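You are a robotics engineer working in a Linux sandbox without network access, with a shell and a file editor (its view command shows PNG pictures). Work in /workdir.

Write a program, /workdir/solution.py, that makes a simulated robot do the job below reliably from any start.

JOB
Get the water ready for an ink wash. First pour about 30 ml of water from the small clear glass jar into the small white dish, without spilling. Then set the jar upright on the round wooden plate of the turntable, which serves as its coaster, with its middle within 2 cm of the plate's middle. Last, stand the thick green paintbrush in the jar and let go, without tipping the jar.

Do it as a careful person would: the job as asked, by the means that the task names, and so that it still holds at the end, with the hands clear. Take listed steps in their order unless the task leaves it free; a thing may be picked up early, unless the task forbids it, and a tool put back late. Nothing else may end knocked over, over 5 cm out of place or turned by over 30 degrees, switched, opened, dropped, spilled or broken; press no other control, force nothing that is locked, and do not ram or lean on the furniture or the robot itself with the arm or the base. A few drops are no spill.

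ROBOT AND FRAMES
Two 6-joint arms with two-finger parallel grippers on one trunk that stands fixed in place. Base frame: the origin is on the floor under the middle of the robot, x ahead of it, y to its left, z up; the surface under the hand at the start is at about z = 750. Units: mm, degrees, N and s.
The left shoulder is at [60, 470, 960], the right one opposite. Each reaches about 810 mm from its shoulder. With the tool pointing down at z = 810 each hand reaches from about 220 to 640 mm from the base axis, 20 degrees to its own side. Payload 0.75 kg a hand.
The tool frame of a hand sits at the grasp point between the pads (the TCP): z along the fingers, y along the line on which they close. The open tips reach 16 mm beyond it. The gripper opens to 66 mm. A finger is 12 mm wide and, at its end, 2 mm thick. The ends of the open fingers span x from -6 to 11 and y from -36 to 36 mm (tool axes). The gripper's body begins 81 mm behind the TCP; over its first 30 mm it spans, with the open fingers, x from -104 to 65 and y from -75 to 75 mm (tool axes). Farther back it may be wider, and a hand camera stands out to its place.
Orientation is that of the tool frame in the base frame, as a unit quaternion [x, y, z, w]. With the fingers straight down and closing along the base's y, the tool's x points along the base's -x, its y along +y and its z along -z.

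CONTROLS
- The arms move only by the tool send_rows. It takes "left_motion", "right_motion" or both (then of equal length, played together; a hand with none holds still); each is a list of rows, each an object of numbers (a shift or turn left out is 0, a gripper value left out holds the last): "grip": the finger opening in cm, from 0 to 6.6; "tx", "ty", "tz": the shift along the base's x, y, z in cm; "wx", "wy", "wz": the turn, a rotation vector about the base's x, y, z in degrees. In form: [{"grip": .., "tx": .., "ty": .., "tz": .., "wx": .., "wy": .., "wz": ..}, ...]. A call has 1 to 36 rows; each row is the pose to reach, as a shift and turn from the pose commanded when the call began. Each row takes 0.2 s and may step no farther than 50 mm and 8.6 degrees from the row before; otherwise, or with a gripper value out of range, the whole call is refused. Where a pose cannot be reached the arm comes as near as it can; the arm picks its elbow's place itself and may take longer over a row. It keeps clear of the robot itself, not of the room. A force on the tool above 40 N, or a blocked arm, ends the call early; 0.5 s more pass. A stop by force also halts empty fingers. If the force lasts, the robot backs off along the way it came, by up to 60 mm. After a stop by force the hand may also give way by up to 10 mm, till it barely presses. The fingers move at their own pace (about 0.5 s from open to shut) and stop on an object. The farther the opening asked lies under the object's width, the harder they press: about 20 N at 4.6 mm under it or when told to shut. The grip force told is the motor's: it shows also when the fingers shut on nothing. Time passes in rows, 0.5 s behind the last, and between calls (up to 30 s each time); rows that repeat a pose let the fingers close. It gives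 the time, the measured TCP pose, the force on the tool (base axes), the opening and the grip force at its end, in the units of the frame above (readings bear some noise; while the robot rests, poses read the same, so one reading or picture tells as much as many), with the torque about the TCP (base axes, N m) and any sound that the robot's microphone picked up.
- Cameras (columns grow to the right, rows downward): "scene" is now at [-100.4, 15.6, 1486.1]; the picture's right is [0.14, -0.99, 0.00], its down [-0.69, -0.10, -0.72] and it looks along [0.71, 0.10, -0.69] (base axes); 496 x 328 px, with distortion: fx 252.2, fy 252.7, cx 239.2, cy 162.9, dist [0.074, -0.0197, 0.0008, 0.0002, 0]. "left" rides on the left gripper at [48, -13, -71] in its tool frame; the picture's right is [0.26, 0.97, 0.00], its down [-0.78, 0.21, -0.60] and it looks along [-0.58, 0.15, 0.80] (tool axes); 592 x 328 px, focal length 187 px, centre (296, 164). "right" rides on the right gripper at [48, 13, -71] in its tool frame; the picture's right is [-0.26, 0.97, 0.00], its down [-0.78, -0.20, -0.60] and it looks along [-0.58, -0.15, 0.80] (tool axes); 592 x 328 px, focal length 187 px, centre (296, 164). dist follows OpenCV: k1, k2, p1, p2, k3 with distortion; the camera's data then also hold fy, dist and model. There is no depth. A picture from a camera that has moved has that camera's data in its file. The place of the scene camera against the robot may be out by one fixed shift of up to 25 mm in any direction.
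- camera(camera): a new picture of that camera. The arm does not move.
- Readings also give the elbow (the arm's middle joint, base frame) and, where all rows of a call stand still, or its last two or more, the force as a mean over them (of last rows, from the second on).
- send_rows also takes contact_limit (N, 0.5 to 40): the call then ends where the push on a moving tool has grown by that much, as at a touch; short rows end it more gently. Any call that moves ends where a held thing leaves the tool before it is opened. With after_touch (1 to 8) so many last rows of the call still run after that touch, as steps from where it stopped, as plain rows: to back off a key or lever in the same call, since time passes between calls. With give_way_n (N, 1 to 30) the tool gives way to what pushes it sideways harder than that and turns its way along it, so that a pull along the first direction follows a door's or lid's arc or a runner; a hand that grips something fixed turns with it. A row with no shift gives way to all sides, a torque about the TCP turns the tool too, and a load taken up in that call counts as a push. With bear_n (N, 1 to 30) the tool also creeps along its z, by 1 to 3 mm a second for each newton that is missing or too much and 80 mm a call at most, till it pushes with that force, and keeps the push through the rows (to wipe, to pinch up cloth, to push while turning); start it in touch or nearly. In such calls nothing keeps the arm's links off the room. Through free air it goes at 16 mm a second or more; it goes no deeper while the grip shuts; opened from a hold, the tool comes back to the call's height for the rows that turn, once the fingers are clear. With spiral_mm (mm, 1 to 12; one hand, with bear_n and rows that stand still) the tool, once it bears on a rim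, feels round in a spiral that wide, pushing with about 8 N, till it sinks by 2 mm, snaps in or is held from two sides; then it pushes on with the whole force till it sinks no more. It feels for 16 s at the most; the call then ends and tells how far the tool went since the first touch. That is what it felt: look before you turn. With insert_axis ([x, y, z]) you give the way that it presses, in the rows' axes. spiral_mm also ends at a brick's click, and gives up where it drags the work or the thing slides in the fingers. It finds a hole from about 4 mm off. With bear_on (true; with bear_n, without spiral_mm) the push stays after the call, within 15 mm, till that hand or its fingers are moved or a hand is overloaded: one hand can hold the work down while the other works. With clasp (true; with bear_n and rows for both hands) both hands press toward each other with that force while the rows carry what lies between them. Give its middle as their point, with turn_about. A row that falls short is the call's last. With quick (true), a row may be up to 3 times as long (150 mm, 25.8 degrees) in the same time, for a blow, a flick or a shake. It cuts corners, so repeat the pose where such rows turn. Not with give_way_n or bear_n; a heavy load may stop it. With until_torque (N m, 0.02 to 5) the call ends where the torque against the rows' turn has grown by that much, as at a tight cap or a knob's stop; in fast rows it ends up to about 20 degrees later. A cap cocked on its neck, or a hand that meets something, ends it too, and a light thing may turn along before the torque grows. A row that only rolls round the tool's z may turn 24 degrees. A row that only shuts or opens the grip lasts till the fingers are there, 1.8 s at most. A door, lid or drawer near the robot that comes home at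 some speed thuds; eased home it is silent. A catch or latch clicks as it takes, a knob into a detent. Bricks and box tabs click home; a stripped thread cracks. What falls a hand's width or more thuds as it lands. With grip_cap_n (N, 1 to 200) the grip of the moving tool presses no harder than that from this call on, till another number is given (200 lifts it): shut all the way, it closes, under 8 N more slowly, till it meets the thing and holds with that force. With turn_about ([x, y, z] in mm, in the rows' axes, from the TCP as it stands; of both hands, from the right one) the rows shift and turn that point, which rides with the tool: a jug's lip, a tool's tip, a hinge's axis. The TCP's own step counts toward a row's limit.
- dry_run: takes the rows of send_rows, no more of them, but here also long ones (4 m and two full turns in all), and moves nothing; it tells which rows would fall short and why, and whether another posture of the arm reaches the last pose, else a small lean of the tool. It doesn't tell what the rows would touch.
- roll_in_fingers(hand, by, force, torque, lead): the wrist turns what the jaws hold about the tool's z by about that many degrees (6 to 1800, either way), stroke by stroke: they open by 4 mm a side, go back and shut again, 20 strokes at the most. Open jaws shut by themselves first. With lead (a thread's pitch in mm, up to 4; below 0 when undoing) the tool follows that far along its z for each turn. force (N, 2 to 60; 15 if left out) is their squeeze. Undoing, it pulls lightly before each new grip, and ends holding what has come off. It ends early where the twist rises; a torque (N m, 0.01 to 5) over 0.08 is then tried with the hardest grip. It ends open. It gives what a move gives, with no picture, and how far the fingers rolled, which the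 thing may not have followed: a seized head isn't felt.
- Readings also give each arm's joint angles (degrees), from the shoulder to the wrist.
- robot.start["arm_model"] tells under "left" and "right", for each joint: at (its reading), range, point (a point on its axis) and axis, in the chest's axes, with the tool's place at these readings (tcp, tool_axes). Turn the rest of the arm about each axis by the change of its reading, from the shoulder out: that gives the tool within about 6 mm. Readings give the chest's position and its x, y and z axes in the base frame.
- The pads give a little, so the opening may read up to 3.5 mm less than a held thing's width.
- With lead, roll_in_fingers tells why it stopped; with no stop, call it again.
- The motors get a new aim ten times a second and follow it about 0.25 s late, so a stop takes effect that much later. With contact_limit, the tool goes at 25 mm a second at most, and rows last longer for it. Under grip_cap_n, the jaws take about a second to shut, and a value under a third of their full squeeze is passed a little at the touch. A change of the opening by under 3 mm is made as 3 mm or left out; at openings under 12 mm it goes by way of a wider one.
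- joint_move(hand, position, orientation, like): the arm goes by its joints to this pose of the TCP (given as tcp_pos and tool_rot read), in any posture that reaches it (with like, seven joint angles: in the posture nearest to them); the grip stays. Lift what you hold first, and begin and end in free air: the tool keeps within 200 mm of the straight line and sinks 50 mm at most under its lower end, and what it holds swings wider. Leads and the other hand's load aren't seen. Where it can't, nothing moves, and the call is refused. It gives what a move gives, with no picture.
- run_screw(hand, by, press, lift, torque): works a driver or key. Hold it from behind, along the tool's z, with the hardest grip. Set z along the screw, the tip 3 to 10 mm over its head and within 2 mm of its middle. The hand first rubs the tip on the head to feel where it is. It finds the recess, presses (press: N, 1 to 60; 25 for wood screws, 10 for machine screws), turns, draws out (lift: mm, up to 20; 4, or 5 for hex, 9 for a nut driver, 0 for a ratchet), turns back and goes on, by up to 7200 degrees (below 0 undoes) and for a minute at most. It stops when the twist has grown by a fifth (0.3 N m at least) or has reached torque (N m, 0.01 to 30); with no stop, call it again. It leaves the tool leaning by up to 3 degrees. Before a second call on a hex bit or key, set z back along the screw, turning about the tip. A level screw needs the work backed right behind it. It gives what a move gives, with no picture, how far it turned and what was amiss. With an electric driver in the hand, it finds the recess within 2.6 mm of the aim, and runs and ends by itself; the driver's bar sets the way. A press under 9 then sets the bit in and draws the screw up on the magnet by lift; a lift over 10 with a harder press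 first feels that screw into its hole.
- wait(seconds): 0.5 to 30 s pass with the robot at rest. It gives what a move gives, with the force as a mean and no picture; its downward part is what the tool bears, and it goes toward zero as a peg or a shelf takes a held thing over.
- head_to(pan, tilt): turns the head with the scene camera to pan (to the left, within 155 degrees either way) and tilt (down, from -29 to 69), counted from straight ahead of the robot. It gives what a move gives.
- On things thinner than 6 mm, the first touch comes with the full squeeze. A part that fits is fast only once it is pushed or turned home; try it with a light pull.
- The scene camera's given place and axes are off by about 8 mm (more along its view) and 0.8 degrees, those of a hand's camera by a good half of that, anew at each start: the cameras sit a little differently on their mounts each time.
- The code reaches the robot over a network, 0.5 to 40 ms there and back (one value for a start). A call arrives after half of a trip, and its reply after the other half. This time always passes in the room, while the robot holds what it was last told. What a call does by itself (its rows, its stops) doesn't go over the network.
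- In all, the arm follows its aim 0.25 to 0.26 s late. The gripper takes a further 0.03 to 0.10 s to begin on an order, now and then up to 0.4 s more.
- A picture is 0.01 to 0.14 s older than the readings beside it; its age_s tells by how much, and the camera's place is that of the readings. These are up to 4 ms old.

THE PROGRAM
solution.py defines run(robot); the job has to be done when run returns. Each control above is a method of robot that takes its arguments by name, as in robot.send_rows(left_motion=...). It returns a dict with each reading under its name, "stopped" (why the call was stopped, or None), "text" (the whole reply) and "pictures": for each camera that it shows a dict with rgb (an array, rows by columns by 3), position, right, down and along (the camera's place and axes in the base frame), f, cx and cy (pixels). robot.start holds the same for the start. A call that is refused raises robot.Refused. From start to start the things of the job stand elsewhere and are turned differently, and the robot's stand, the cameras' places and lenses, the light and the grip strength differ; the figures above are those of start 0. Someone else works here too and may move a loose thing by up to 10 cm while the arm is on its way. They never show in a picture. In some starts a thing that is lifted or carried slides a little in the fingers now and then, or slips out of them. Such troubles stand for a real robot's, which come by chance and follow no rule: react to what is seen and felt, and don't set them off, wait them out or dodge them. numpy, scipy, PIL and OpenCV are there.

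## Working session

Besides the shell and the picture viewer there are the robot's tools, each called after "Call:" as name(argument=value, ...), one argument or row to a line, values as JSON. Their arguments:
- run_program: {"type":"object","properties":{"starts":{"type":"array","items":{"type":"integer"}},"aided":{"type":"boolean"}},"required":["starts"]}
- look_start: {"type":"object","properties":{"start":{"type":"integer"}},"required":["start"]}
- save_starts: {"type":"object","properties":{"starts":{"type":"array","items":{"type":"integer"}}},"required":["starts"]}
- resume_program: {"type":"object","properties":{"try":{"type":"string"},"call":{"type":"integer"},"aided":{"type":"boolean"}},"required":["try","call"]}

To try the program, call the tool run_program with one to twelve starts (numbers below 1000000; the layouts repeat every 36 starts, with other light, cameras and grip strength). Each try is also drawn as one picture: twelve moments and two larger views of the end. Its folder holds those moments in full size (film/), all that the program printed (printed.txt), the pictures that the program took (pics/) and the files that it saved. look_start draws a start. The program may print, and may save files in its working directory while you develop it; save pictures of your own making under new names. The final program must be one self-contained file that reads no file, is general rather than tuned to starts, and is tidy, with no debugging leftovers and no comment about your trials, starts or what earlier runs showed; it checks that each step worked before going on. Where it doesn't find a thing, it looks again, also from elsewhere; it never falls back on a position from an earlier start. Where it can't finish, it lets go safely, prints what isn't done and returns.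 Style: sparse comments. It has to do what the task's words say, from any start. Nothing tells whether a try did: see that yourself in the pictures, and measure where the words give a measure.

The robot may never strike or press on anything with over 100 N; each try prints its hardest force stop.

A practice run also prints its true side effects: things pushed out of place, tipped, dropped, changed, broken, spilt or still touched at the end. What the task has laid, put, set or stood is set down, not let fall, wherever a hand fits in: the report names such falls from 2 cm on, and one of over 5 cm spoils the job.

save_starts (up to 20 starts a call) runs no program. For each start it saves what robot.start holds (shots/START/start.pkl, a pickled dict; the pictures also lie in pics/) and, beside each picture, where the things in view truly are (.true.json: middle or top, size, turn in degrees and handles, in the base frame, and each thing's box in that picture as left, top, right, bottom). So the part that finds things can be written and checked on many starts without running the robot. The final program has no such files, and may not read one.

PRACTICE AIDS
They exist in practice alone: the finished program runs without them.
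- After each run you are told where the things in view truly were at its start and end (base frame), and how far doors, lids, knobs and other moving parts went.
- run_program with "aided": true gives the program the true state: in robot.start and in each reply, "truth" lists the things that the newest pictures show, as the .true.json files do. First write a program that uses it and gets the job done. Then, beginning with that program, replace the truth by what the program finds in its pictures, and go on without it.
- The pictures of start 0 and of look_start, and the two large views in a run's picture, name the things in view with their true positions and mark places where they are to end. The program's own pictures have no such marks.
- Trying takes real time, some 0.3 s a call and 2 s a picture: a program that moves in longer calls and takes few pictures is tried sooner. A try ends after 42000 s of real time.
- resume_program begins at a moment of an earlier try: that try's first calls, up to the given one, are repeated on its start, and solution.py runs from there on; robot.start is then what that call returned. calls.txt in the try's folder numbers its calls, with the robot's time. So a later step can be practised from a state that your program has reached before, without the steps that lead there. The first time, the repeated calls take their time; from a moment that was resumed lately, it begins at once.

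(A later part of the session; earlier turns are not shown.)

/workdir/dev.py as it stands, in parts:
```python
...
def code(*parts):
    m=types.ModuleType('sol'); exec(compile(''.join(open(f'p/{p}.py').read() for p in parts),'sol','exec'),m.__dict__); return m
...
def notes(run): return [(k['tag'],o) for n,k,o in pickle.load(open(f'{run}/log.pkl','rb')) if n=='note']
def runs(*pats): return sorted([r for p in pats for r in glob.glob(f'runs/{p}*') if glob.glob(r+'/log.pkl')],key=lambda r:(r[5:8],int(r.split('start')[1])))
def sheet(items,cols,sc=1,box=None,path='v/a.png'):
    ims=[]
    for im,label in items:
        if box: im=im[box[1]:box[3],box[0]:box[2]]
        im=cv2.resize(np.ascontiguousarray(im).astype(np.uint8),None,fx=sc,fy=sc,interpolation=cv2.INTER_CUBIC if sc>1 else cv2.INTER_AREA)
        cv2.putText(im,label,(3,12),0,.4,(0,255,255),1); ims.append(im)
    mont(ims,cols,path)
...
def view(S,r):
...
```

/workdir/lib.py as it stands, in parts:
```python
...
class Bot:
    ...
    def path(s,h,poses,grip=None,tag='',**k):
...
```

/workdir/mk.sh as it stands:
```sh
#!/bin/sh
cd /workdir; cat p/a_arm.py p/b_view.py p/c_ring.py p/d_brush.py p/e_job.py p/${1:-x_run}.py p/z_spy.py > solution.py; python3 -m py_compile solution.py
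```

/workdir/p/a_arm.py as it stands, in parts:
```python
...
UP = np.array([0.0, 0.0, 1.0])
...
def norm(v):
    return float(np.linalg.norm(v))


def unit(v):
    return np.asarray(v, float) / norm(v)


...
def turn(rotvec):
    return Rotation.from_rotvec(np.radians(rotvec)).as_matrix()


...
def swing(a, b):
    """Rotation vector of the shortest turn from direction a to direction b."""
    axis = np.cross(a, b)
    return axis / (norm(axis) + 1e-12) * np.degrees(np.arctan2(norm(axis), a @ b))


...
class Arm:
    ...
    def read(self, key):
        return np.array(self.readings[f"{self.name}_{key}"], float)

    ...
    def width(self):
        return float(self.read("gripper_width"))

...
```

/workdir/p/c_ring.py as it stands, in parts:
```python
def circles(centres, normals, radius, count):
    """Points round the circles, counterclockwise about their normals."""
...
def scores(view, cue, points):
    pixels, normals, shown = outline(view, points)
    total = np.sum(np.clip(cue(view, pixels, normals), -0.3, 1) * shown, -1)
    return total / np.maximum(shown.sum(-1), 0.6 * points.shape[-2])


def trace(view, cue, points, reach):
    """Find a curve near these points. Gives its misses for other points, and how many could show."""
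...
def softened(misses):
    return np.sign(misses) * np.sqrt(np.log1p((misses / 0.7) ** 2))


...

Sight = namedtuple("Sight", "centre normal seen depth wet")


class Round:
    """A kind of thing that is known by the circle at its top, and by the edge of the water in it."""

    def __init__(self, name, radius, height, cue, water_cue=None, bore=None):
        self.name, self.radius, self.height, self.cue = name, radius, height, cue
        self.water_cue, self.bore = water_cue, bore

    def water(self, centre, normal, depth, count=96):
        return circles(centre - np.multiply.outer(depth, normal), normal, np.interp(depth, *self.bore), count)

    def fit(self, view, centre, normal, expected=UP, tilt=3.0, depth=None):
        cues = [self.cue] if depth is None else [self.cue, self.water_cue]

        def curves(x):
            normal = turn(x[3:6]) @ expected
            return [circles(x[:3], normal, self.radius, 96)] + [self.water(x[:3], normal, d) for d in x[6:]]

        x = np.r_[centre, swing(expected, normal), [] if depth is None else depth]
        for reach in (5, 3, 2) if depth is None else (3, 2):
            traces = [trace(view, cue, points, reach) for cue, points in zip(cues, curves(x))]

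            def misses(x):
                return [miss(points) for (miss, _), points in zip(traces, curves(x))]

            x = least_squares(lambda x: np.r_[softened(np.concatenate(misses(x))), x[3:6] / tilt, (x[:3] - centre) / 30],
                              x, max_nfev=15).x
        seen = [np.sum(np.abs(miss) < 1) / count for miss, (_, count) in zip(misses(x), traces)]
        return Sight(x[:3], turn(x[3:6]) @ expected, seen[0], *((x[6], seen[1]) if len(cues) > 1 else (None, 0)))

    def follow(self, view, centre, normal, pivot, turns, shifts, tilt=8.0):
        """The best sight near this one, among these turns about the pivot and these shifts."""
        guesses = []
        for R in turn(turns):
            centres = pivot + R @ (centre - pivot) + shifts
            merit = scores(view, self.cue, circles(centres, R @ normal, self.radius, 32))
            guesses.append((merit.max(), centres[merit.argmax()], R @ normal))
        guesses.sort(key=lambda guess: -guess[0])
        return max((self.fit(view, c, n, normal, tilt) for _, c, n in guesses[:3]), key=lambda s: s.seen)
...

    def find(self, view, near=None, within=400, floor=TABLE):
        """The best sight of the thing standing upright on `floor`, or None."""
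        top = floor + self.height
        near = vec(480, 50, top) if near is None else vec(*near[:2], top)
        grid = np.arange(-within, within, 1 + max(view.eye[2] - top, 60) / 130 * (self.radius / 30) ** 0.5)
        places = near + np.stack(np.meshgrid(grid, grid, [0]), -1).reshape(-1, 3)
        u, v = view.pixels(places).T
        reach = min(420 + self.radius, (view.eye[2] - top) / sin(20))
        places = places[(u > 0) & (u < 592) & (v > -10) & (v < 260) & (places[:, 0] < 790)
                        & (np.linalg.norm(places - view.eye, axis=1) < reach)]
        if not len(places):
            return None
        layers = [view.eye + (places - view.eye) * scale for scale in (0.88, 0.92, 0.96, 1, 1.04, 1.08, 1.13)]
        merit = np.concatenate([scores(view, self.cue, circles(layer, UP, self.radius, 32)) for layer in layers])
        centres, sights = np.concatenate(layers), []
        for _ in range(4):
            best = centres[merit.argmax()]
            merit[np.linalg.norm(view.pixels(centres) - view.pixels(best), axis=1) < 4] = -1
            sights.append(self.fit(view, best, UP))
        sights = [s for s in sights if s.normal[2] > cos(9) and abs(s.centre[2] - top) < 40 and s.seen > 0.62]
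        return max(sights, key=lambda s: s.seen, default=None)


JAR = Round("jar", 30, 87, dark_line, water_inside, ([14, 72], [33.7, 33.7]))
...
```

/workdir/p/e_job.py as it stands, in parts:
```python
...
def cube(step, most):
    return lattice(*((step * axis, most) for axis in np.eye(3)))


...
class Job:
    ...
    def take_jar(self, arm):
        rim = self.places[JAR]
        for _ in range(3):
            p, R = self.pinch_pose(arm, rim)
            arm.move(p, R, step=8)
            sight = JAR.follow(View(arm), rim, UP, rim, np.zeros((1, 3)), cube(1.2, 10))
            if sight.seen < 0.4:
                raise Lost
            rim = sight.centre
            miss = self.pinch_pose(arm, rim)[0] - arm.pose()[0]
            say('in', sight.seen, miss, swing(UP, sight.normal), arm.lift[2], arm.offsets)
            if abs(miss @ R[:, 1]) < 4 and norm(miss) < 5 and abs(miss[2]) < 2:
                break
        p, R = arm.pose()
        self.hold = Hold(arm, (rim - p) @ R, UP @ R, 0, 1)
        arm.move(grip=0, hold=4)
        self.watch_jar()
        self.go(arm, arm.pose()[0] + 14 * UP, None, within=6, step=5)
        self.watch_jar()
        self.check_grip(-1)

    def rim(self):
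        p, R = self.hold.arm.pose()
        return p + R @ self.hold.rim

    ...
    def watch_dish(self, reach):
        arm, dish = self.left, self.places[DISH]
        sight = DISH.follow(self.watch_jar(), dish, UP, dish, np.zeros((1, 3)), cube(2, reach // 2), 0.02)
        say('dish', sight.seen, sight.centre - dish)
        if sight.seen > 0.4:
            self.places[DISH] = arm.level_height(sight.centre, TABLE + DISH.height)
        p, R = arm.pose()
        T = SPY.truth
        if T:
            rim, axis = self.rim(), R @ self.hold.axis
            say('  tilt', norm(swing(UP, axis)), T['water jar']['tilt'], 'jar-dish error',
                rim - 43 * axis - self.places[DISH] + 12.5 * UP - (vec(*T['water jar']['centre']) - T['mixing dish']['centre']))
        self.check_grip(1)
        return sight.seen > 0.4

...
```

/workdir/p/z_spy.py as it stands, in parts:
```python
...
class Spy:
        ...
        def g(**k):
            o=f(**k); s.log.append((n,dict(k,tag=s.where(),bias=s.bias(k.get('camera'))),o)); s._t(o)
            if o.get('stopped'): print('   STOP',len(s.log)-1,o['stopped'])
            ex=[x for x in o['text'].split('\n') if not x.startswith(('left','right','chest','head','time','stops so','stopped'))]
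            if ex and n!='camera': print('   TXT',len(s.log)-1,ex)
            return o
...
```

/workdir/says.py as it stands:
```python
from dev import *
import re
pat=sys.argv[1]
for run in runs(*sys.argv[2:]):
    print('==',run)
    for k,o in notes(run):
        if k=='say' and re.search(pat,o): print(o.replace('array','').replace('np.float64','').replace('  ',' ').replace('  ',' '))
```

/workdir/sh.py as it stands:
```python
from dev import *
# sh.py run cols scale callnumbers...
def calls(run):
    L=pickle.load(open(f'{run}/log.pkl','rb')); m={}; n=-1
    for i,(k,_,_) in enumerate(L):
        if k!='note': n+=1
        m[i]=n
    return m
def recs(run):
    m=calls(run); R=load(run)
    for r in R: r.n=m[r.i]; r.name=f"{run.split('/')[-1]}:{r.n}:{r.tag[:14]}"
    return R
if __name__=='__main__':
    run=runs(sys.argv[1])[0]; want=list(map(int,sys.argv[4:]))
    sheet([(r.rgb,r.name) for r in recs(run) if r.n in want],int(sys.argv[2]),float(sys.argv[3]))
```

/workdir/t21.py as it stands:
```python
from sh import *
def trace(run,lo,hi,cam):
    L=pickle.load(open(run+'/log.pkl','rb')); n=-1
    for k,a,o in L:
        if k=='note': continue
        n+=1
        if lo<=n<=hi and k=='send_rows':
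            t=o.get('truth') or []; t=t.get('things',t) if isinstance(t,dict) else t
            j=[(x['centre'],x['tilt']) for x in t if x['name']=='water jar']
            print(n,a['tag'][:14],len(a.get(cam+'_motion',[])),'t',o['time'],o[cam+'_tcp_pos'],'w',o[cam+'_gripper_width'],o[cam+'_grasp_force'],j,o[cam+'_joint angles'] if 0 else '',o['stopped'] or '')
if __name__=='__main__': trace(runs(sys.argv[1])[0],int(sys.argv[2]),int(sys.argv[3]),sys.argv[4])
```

View /workdir/v/a.png

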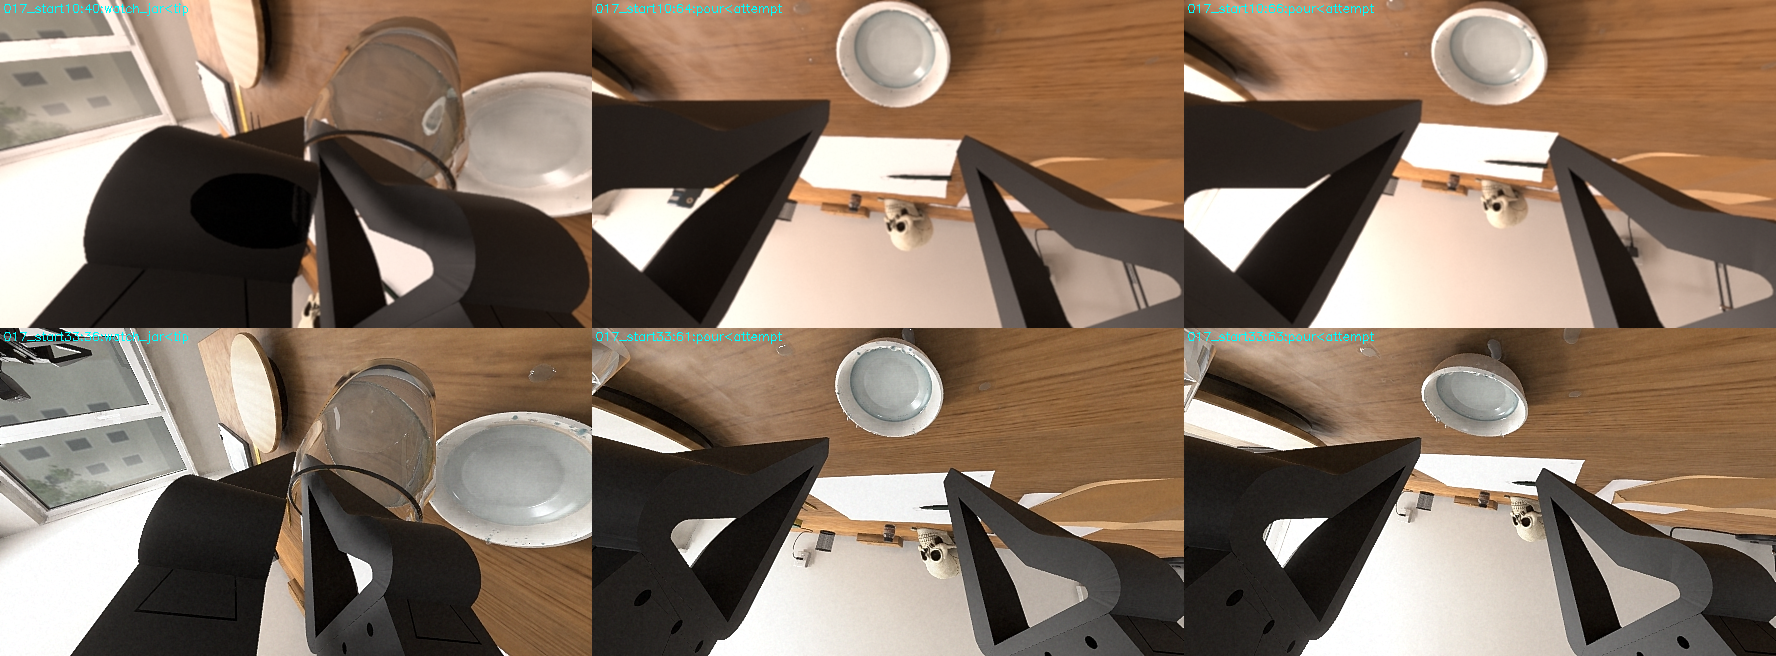

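```bash
cd /workdir && python3 says.py '^\[(9[7-9]|10[0-8])\]' 017_start33 | cut -c1-170; python3 says.py '^\[(8[5-9]|9\d|1[0-5]\d)\] (?!see|water)' 017_start10 | cut -c1-170; python3 t21.py 017_start10 90 101 right;  rm -f v/a.png; python3 - <<'E'
import sys; sys.path.insert(0,'/workdir')
from sh import *
it=[(r.rgb,r.name) for r in recs('runs/017_start33') if r.n in (99,101,107)]+[(r.rgb,r.name) for r in recs('runs/017_start10') if r.n in (115,157,159)]
sheet(it,3,1)
E
```

```text
== runs/017_start33
[97] see plate right (([ 409.6, -153. , 797.6]), ([-0. , 0.5]), (0.89))
[97] see jar right (([ 410.5, -149.1, 878. ]), ([ 0.5, -0.5]), (0.92))
[97] offset [0.2 3.9 0. ] [-2. 1. 51.]
[99] brush (([ 410.1, -303.1, 757. ]), ([57.1, -4.5, 0. ])) [420.0, -300.0, 756.0]
[101] brush None [420.0, -300.0, 756.0]
[101] RECOVER
[105] brush (([ 409.8, -303.8, 757. ]), ([57.1, -4.6, 0. ])) [420.0, -300.0, 756.0]
[107] brush None [420.0, -300.0, 756.0]
[107] RECOVER
== runs/017_start10
[86] in 0.82 [-0.8 1.2 -0.6] [ 0.2 -0.8 0. ] 0.27 [ 0. -0. 0.1 1.3 -1.2 -3.6]
[88] held 0.36 [ -4.2 -24.8 -7.7] axis [-23.7 14.2 -50.2] tilt 0.88 w 4.30 true [[372.0, -11.0, 795.0], 2]
[91] held 0.40 [ -3.6 -22.6 -9.6] axis [-23.9 12.5 -50.6] tilt 2.49 w 4.30 true [[374.0, -11.0, 810.0], 2]
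[99] down [0.1 1.2 5. ] 7.33
[99] put [[479.0, -161.0, 841.0], 4]
[103] offset [14. -8.9 0. ] [ 10. -12. 51.]
[111] in 0.80 [ 2.1 -0.2 0.8] [-0.2 -0.7 0. ] -0.29 [ 0. 0. 0.2 1.7 -1.5 -4.7]
[113] held 0.31 [ -3.1 -21.3 -14.2] axis [-23.3 14.1 -50.4] tilt 0.46 w 4.00 true [[479.0, -159.0, 840.0], 3]
[115] held 0.28 [ -3.2 -21. -14.2] axis [-23.1 13.6 -50.6] tilt 1.04 w 4.00 true [[477.0, -161.0, 849.0], 3]
[115] RECOVER
[121] down [-0.4 1.5 5.7] 7.24
[121] put [[478.0, -158.0, 840.0], 3]
[139] in 0.80 [-0. -0.1 0.8] [-0. -1.2 0. ] -0.66 [ 0. 0. 0.2 2.2 -1.3 -6. ]
[141] held 0.36 [ -4.3 -19.8 -14.8] axis [-20.2 10.4 -52.6] tilt 5.83 w 4.30 true [[477.0, -155.0, 840.0], 2]
[143] held 0.31 [ -4.1 -18.9 -15.3] axis [-20.5 8.9 -52.8] tilt 6.35 w 4.30 true [[476.0, -157.0, 850.0], 2]
[149] down [1.2 1.3 8. ] 6.94
[149] put [[476.0, -158.0, 843.0], 9]
[153] offset [ 5. -7.3 0. ] [ 2. -10. 51.]
[155] brush (([ 470.9, -292.2, 757. ]), ([57.2, -2.7, 0. ])) [470.0, -300.0, 756.0]
[157] brush (([ 470.6, -290.3, 757. ]), ([57.2, -2.8, 0. ])) [470.0, -300.0, 756.0]
[159] brush None [470.0, -300.0, 756.0]
[159] RECOVER
90 go<take_jar 2 t 116.0 [349.0, 3.7, 848.8] w 4.3 32.7 [([374.0, -11.0, 810.0], 2)]  
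92 go<carry 3 t 117.2 [351.1, 4.3, 890.5] w 4.3 33.2 [([377.0, -10.0, 853.0], 4)]  
93 go<carry 7 t 119.1 [400.5, -67.9, 891.1] w 4.3 32.6 [([424.0, -87.0, 854.0], 4)]  
94 go<carry 7 t 121.0 [457.6, -139.1, 891.6] w 4.3 33.5 [([478.0, -162.0, 854.0], 4)]  
95 go<touch_down 2 t 122.0 [458.3, -141.8, 879.8] w 4.3 33.0 [([479.0, -165.0, 842.0], 4)]  
96 go<touch_down 1 t 122.8 [460.0, -138.3, 882.4] w 4.3 32.8 [([481.0, -162.0, 845.0], 5)]  
97 go<touch_down 1 t 123.5 [457.9, -138.6, 878.6] w 4.3 32.4 [([478.0, -162.0, 841.0], 4)]  
98 touch_down<put 3 t 124.6 [458.1, -138.8, 878.6] w 4.3 33.3 [([478.0, -162.0, 841.0], 4)]  
99 touch_down<put 3 t 125.7 [458.8, -137.9, 878.9] w 4.3 32.9 [([479.0, -161.0, 841.0], 4)]  
100 release<put_ja 3 t 127.9 [458.6, -137.1, 878.9] w 28.5 0.1 [([480.0, -162.0, 839.0], 0)]  
101 release<put_ja 8 t 130.0 [445.3, -168.0, 937.2] w 28.5 0.0 [([480.0, -162.0, 839.0], 0)]  
```

View /workdir/v/a.png

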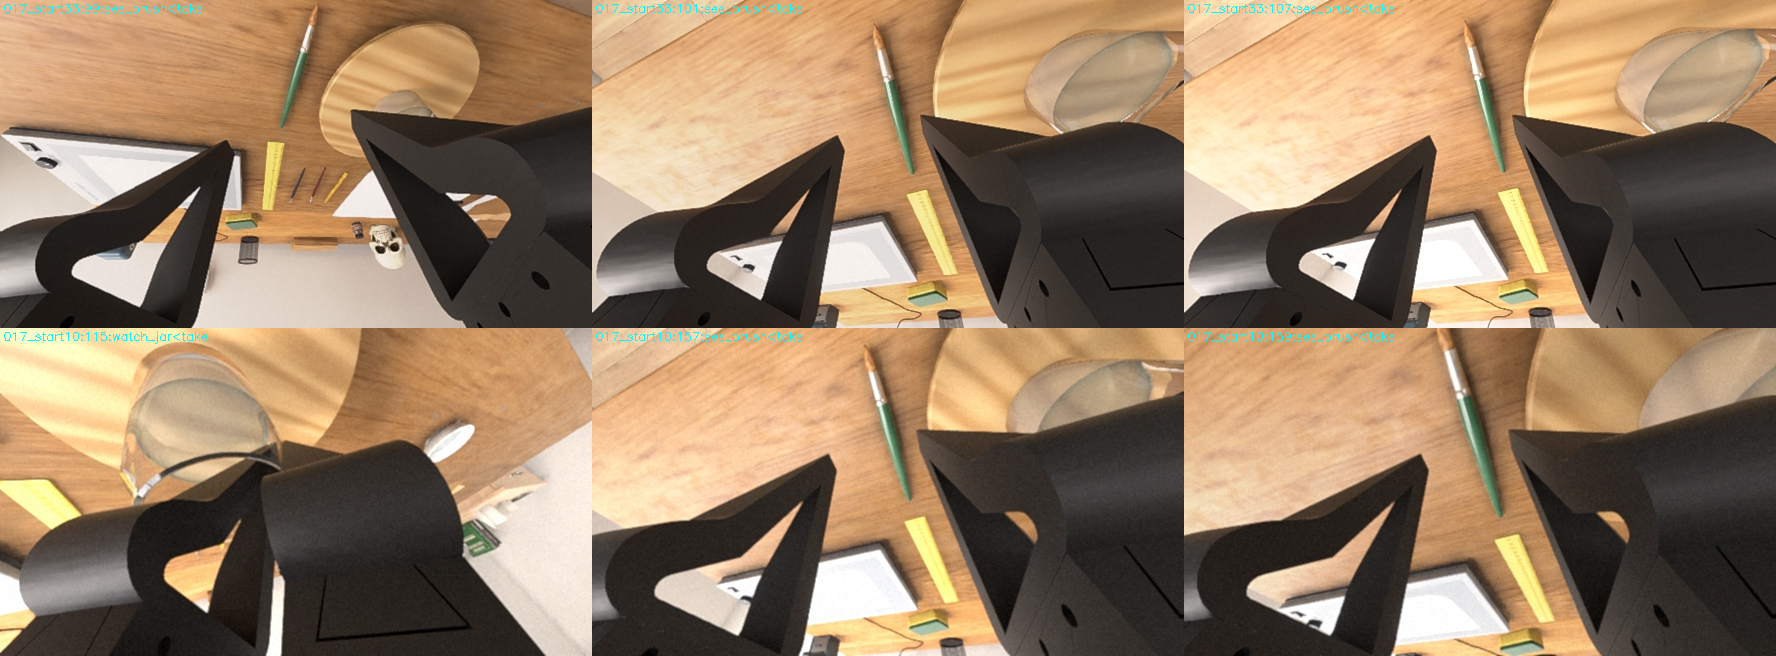

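```bash
cd /workdir && python3 - <<'E'
c=open('p/c_ring.py').read()
i=c.index("Sight = ")
c=c[:i]+'''Sight = namedtuple("Sight", "centre normal seen depth wet")


class Round:
    """A kind of thing that is known by the circle at its top, and by the edge of the water in it."""

    def __init__(self, name, radius, height, cue, water_cue=None, bore=None):
        self.name, self.radius, self.height, self.cue = name, radius, height, cue
        self.water_cue, self.bore = water_cue, bore

    def water(self, centre, normal, depth, count=96, up=None):
        middle = centre - np.multiply.outer(depth, normal)
        points = circles(middle, normal, np.interp(depth, *self.bore), count)
        return points if up is None else points - ((points - middle[..., None, :]) @ up / (normal @ up))[..., None] * normal

    def fit(self, view, centre, normal, expected=UP, tilt=3.0, depth=None, pinched=False):
        cues = [self.cue] if depth is None else [self.cue, self.water_cue]

        def curves(x):
            normal = turn(x[3:6]) @ expected
            return [circles(x[:3], normal, self.radius, 96)] + [self.water(x[:3], normal, d, up=UP if pinched else None) for d in x[6:]]

        def misses(x):
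            return [miss(points) for (miss, _), points in zip(traces, curves(x))]

        def priors(x):
            inward = view.tool[:, 1] * view.arm.side
            off_pad = ((curves(x)[0] - view.tcp) @ inward).min() + view.arm.width() / 2 + 0.4 if pinched else 0
            return np.r_[x[3:6] / tilt, (x[:3] - centre) / 30, PADW * off_pad]

        x = np.r_[centre, swing(expected, normal), [] if depth is None else depth]
        for reach in (5, 3, 2) if depth is None else (3, 2):
            traces = [trace(view, cue, points, reach) for cue, points in zip(cues, curves(x))]
            x = least_squares(lambda x: np.r_[softened(np.concatenate(misses(x))), priors(x)], x, max_nfev=15).x
        seen = [np.sum(np.abs(miss) < 1) / count for miss, (_, count) in zip(misses(x), traces)]
        return Sight(x[:3], turn(x[3:6]) @ expected, seen[0], *((x[6], seen[1]) if len(cues) > 1 else (None, 0)))

    def follow(self, view, centre, normal, pivot, turns, shifts, **options):
        """The best sight near this one, among these turns about the pivot and these shifts."""
        guesses = []
        for R in turn(turns):
            centres = pivot + R @ (centre - pivot) + shifts
            merit = scores(view, self.cue, circles(centres, R @ normal, self.radius, 32))
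            guesses.append((merit.max(), centres[merit.argmax()], R @ normal))
        guesses.sort(key=lambda guess: -guess[0])
        return max((self.fit(view, c, n, normal, **options) for _, c, n in guesses[:3]), key=lambda s: s.seen)

    def gauge(self, view, sight, depths=None, pinched=False):
        """The sight with the water's depth below the rim."""
        depths = np.arange(self.bore[0][0], self.bore[0][-1], 0.5) if depths is None else depths
        merit = scores(view, self.water_cue, self.water(sight.centre, sight.normal, depths, 64, UP if pinched else None))
        return self.fit(view, sight.centre, sight.normal, sight.normal, depth=depths[merit.argmax()], pinched=pinched)

'''+c[c.index("    def find(self, view"):]+"PADW = 1.5\n"
open('p/c_ring.py','w').write(c)
e=open('p/e_job.py').read()
e=e.replace("cube(2, reach // 2), 0.02)","cube(2, reach // 2), tilt=0.02)").replace("cube(1.2, 10))","cube(1.2, 10), tilt=8)")
open('p/e_job.py','w').write(e)
E
cat > t24.py <<'E'
from sh import *
import re
S=code('a_arm','b_view','c_ring')
tot=[]
for run in runs(*sys.argv[1:]):
    N={int(re.match(r'\[(\d+)\]',o)[1]):o for k,o in notes(run) if '] held ' in o and 'axis' in o}
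    print('==',run[5:])
    for r in recs(run):
        if r.n not in N or r.st[r.cam+'_gripper_width']<1.5: continue
        h=[np.array([float(x) for x in m.split()]) for m in re.findall(r'\[([-\d. ]+)\]',N[r.n])[1:3]]
        v=view(S,r); c=v.tcp+v.tool@h[0]; n=S.unit(v.tool@h[1]); tt=r.T['water jar']['tilt']
        a=S.JAR.fit(v,c,n,n); b=S.JAR.fit(v,c,n,n,pinched=True); g=S.JAR.gauge(v,b,np.arange(33,52,.5),True)
        off=lambda s:((S.circles(s.centre,s.normal,30,96)-v.tcp)@v.tool[:,1]*v.arm.side).min()+v.arm.width()/2
        f=lambda s:'%s %.2f e%+.1f'%((s.normal@v.tool*57.3)[:2],s.seen,S.norm(S.swing(S.UP,s.normal))-tt)
        print(r.n,r.cam[0],tt,'z%.0f off%.1f'%(h[0][2],off(a)),f(a),'|',f(b),'|',f(g),'%.1f/%.2f'%(g.depth,g.wet))
E
python3 t24.py 016_start19 016_start33 017
```

```text
== 016_start19
29 l 1 z-3 off-0.1 [-24.2 -13. ] 0.73 e+1.2 | [-24.3 -13. ] 0.73 e+1.3 | [-22.8 -13.7] 0.64 e+0.3 40.4/0.65
32 l 5 z-2 off0.2 [-24.9  -8.9] 0.80 e+1.3 | [-25.   -8.8] 0.80 e+1.3 | [-23.6  -9.1] 0.76 e+0.7 39.7/0.56
35 l 2 z-1 off0.4 [-24.5  -8.8] 0.76 e-1.6 | [-25.   -8.7] 0.76 e-1.7 | [-23.8  -8.9] 0.75 e-0.8 39.4/0.58
37 l 42 z-1 off0.6 [-24.1  -9. ] 0.75 e+0.0 | [-24.4  -8.9] 0.76 e+0.1 | [-22.2  -8.8] 0.57 e+0.3 41.4/0.55
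39 l 46 z-1 off0.5 [-24.4  -9. ] 0.75 e+0.7 | [-24.7  -9. ] 0.73 e+0.7 | [-25.   -8.4] 0.73 e+1.3 38.8/0.45
41 l 49 z-1 off0.5 [-24.2  -9.2] 0.73 e+0.6 | [-24.5  -9.1] 0.75 e+0.7 | [-24.2  -8.1] 0.66 e+1.7 38.0/0.36
42 l 49 z-1 off0.4 [-24.7  -9. ] 0.80 e+0.8 | [-24.8  -9. ] 0.80 e+0.8 | [-23.6  -9.6] 0.73 e+0.2 36.0/0.46
46 l 12 z6 off1.3 [-17.4  -0.3] 0.90 e+0.1 | [-17.7  -0.3] 0.89 e+0.0 | [-16.9  -0.2] 0.90 e+0.6 40.6/0.52
78 r 2 z-10 off-0.9 [-26.   16.9] 0.57 e+0.1 | [-25.5  17.5] 0.57 e+0.7 | [-26.7  16.2] 0.57 e-0.4 36.0/0.50
81 r 2 z-10 off-1.2 [-26.   17.2] 0.57 e+1.0 | [-25.6  17.7] 0.56 e+1.3 | [-26.6  16.3] 0.56 e+0.8 35.6/0.55
85 r 12 z4 off0.4 [-26.5   6.1] 0.64 e-0.4 | [-26.8   6. ] 0.64 e-0.3 | [-26.3   6.4] 0.63 e-0.7 39.7/0.58
== 016_start33
25 l 1 z-7 off-0.4 [-24.2 -15.7] 0.66 e+0.4 | [-24.2 -15.7] 0.66 e+0.4 | [-24.  -14.4] 0.57 e-0.3 38.1/0.54
27 l 1 z-7 off-0.3 [-24.6 -15.4] 0.63 e+0.7 | [-24.6 -15.4] 0.63 e+0.7 | [-24.  -14.6] 0.57 e-0.2 38.5/0.53
30 l 1 z-7 off-0.6 [-24.  -15.5] 0.68 e-0.9 | [-23.9 -15.3] 0.69 e-0.9 | [-23.  -15.2] 0.68 e+0.0 40.7/0.66
32 l 40 z-8 off-0.5 [-23.8 -16.2] 0.66 e-1.0 | [-23.8 -16.2] 0.66 e-1.0 | [-23.1 -15.7] 0.66 e-0.5 37.2/0.70
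34 l 46 z-7 off-0.7 [-24.4 -15.9] 0.64 e-0.3 | [-24.4 -15.7] 0.61 e-0.1 | [-23.3 -16. ] 0.63 e-0.5 35.6/0.50
36 l 49 z-8 off-0.7 [-23.8 -16.3] 0.66 e-0.7 | [-23.7 -16.6] 0.63 e-0.9 | [-23.3 -16.1] 0.63 e-0.5 35.1/0.45
37 l 49 z-8 off-0.8 [-24.1 -16.3] 0.68 e-0.6 | [-24.  -16.4] 0.68 e-0.8 | [-23.9 -16.3] 0.68 e-0.7 32.9/0.36
42 l 1 z-8 off-0.4 [-23.  -16.3] 0.64 e-0.1 | [-23.1 -16.3] 0.63 e-0.1 | [-22.6 -15.7] 0.66 e+0.6 40.8/0.46
77 r 1 z-7 off-0.7 [-23.4  15.1] 0.49 e-0.5 | [-23.3  15.2] 0.50 e-0.6 | [-23.   15.3] 0.47 e-0.8 39.0/0.54
79 r 1 z-8 off-1.2 [-23.9  14.3] 0.45 e+0.3 | [-23.5  14.8] 0.47 e-0.2 | [-23.1  15.3] 0.50 e-0.4 38.6/0.52
82 r 2 z-8 off-0.9 [-23.7  13.7] 0.47 e-1.3 | [-23.6  14.1] 0.50 e-1.3 | [-23.2  14.5] 0.45 e-0.8 37.9/0.57
== 017_start10
27 l 2 z-10 off-2.6 [-22.5 -15.8] 0.43 e-1.0 | [-23.6 -16.8] 0.43 e-0.0 | [-21.  -17.3] 0.42 e+1.1 43.8/0.57
30 l 2 z-12 off-4.6 [-22.1 -14.8] 0.45 e-1.2 | [-24.  -16.7] 0.45 e+0.5 | [-21.5 -17.2] 0.43 e+0.6 42.5/0.63
35 l 27 z-11 off-1.3 [-22.2 -17.8] 0.47 e-1.5 | [-22.5 -18.5] 0.49 e-2.4 | [-22.3 -17.5] 0.49 e-1.3 40.8/0.43
37 l 44 z-11 off-3.4 [-22.7 -15.1] 0.47 e+1.5 | [-24.7 -16.5] 0.47 e+0.2 | [-23.6 -17.6] 0.47 e-1.0 35.1/0.59
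40 l 34 z-11 off-1.3 [-22.9 -16.9] 0.50 e+0.1 | [-23.7 -17.2] 0.47 e-0.2 | [-23.1 -17.5] 0.49 e-0.6 41.7/0.61
45 l 1 z-11 off-3.3 [-20.8 -15.7] 0.50 e+0.9 | [-23.3 -16.7] 0.50 e+0.2 | [-23.6 -15.8] 0.52 e+0.5 48.2/0.46
88 r 2 z-8 off-2.1 [-24.3  14.2] 0.36 e-0.5 | [-25.9  14.4] 0.36 e+1.3 | [-24.1  15.7] 0.40 e-0.3 43.0/0.52
91 r 2 z-10 off-7.4 [-23.4  10.6] 0.40 e+2.1 | [-26.   14.4] 0.38 e+1.9 | [-24.3  15.3] 0.40 e+0.2 41.8/0.45
113 r 3 z-14 off-5.3 [-23.3  14.2] 0.28 e-2.6 | [-25.8  16.1] 0.28 e+0.5 | [-25.   15.9] 0.30 e-0.4 39.8/0.55
115 r 3 z-14 off-6.3 [-23.1  13.3] 0.26 e-1.7 | [-25.8  16. ] 0.30 e+1.3 | [-25.4  15.6] 0.30 e+0.7 38.7/0.57
141 r 2 z-15 off-7.6 [-20.2   9.9] 0.35 e+4.2 | [-23.2  13.6] 0.31 e-0.8 | [-25.8  14.4] 0.30 e+0.8 39.7/0.55
143 r 2 z-15 off-7.0 [-21.2   9.1] 0.30 e+3.9 | [-25.1  12.7] 0.30 e+1.4 | [-25.9  14.4] 0.33 e+1.9 39.9/0.54
== 017_start33
25 l 2 z-9 off-0.3 [-23.5 -17.4] 0.68 e+0.8 | [-23.5 -17.3] 0.68 e+0.8 | [-23.2 -15.8] 0.56 e-0.9 39.1/0.71
27 l 2 z-8 off-0.5 [-24.4 -16.2] 0.66 e+0.2 | [-24.6 -16.1] 0.64 e+0.3 | [-23.8 -15.4] 0.56 e-1.0 38.1/0.71
31 l 28 z-10 off-0.0 [-22.2 -18. ] 0.71 e-2.1 | [-22.3 -17.9] 0.71 e-2.0 | [-22.5 -16.8] 0.69 e-0.8 40.4/0.59
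33 l 45 z-10 off-0.4 [-22.9 -18.2] 0.71 e-1.7 | [-22.9 -18.2] 0.71 e-1.7 | [-23.2 -17.2] 0.71 e-0.7 34.3/0.54
36 l 36 z-10 off-0.0 [-22.2 -18.7] 0.73 e-1.5 | [-22.2 -18.5] 0.73 e-1.4 | [-23.  -17.5] 0.69 e-0.3 44.7/0.55
39 l 2 z-9 off-0.6 [-23.  -16.8] 0.66 e+0.0 | [-23.  -16.9] 0.66 e-0.1 | [-22.3 -16.3] 0.64 e+0.5 49.9/0.50
42 l 1 z-9 off-0.3 [-22.3 -17.2] 0.68 e-1.0 | [-22.3 -17.2] 0.68 e-1.0 | [-22.  -16.3] 0.64 e+0.0 50.3/0.35
83 r 3 z-9 off-0.9 [-25.4  16.4] 0.49 e-0.1 | [-25.2  16.1] 0.47 e-0.6 | [-25.9  16.3] 0.49 e+0.3 39.7/0.62
85 r 3 z-10 off-0.8 [-25.   16.3] 0.45 e+0.1 | [-25.1  16.4] 0.50 e+0.2 | [-23.7  16.2] 0.45 e-1.1 45.1/0.62
```

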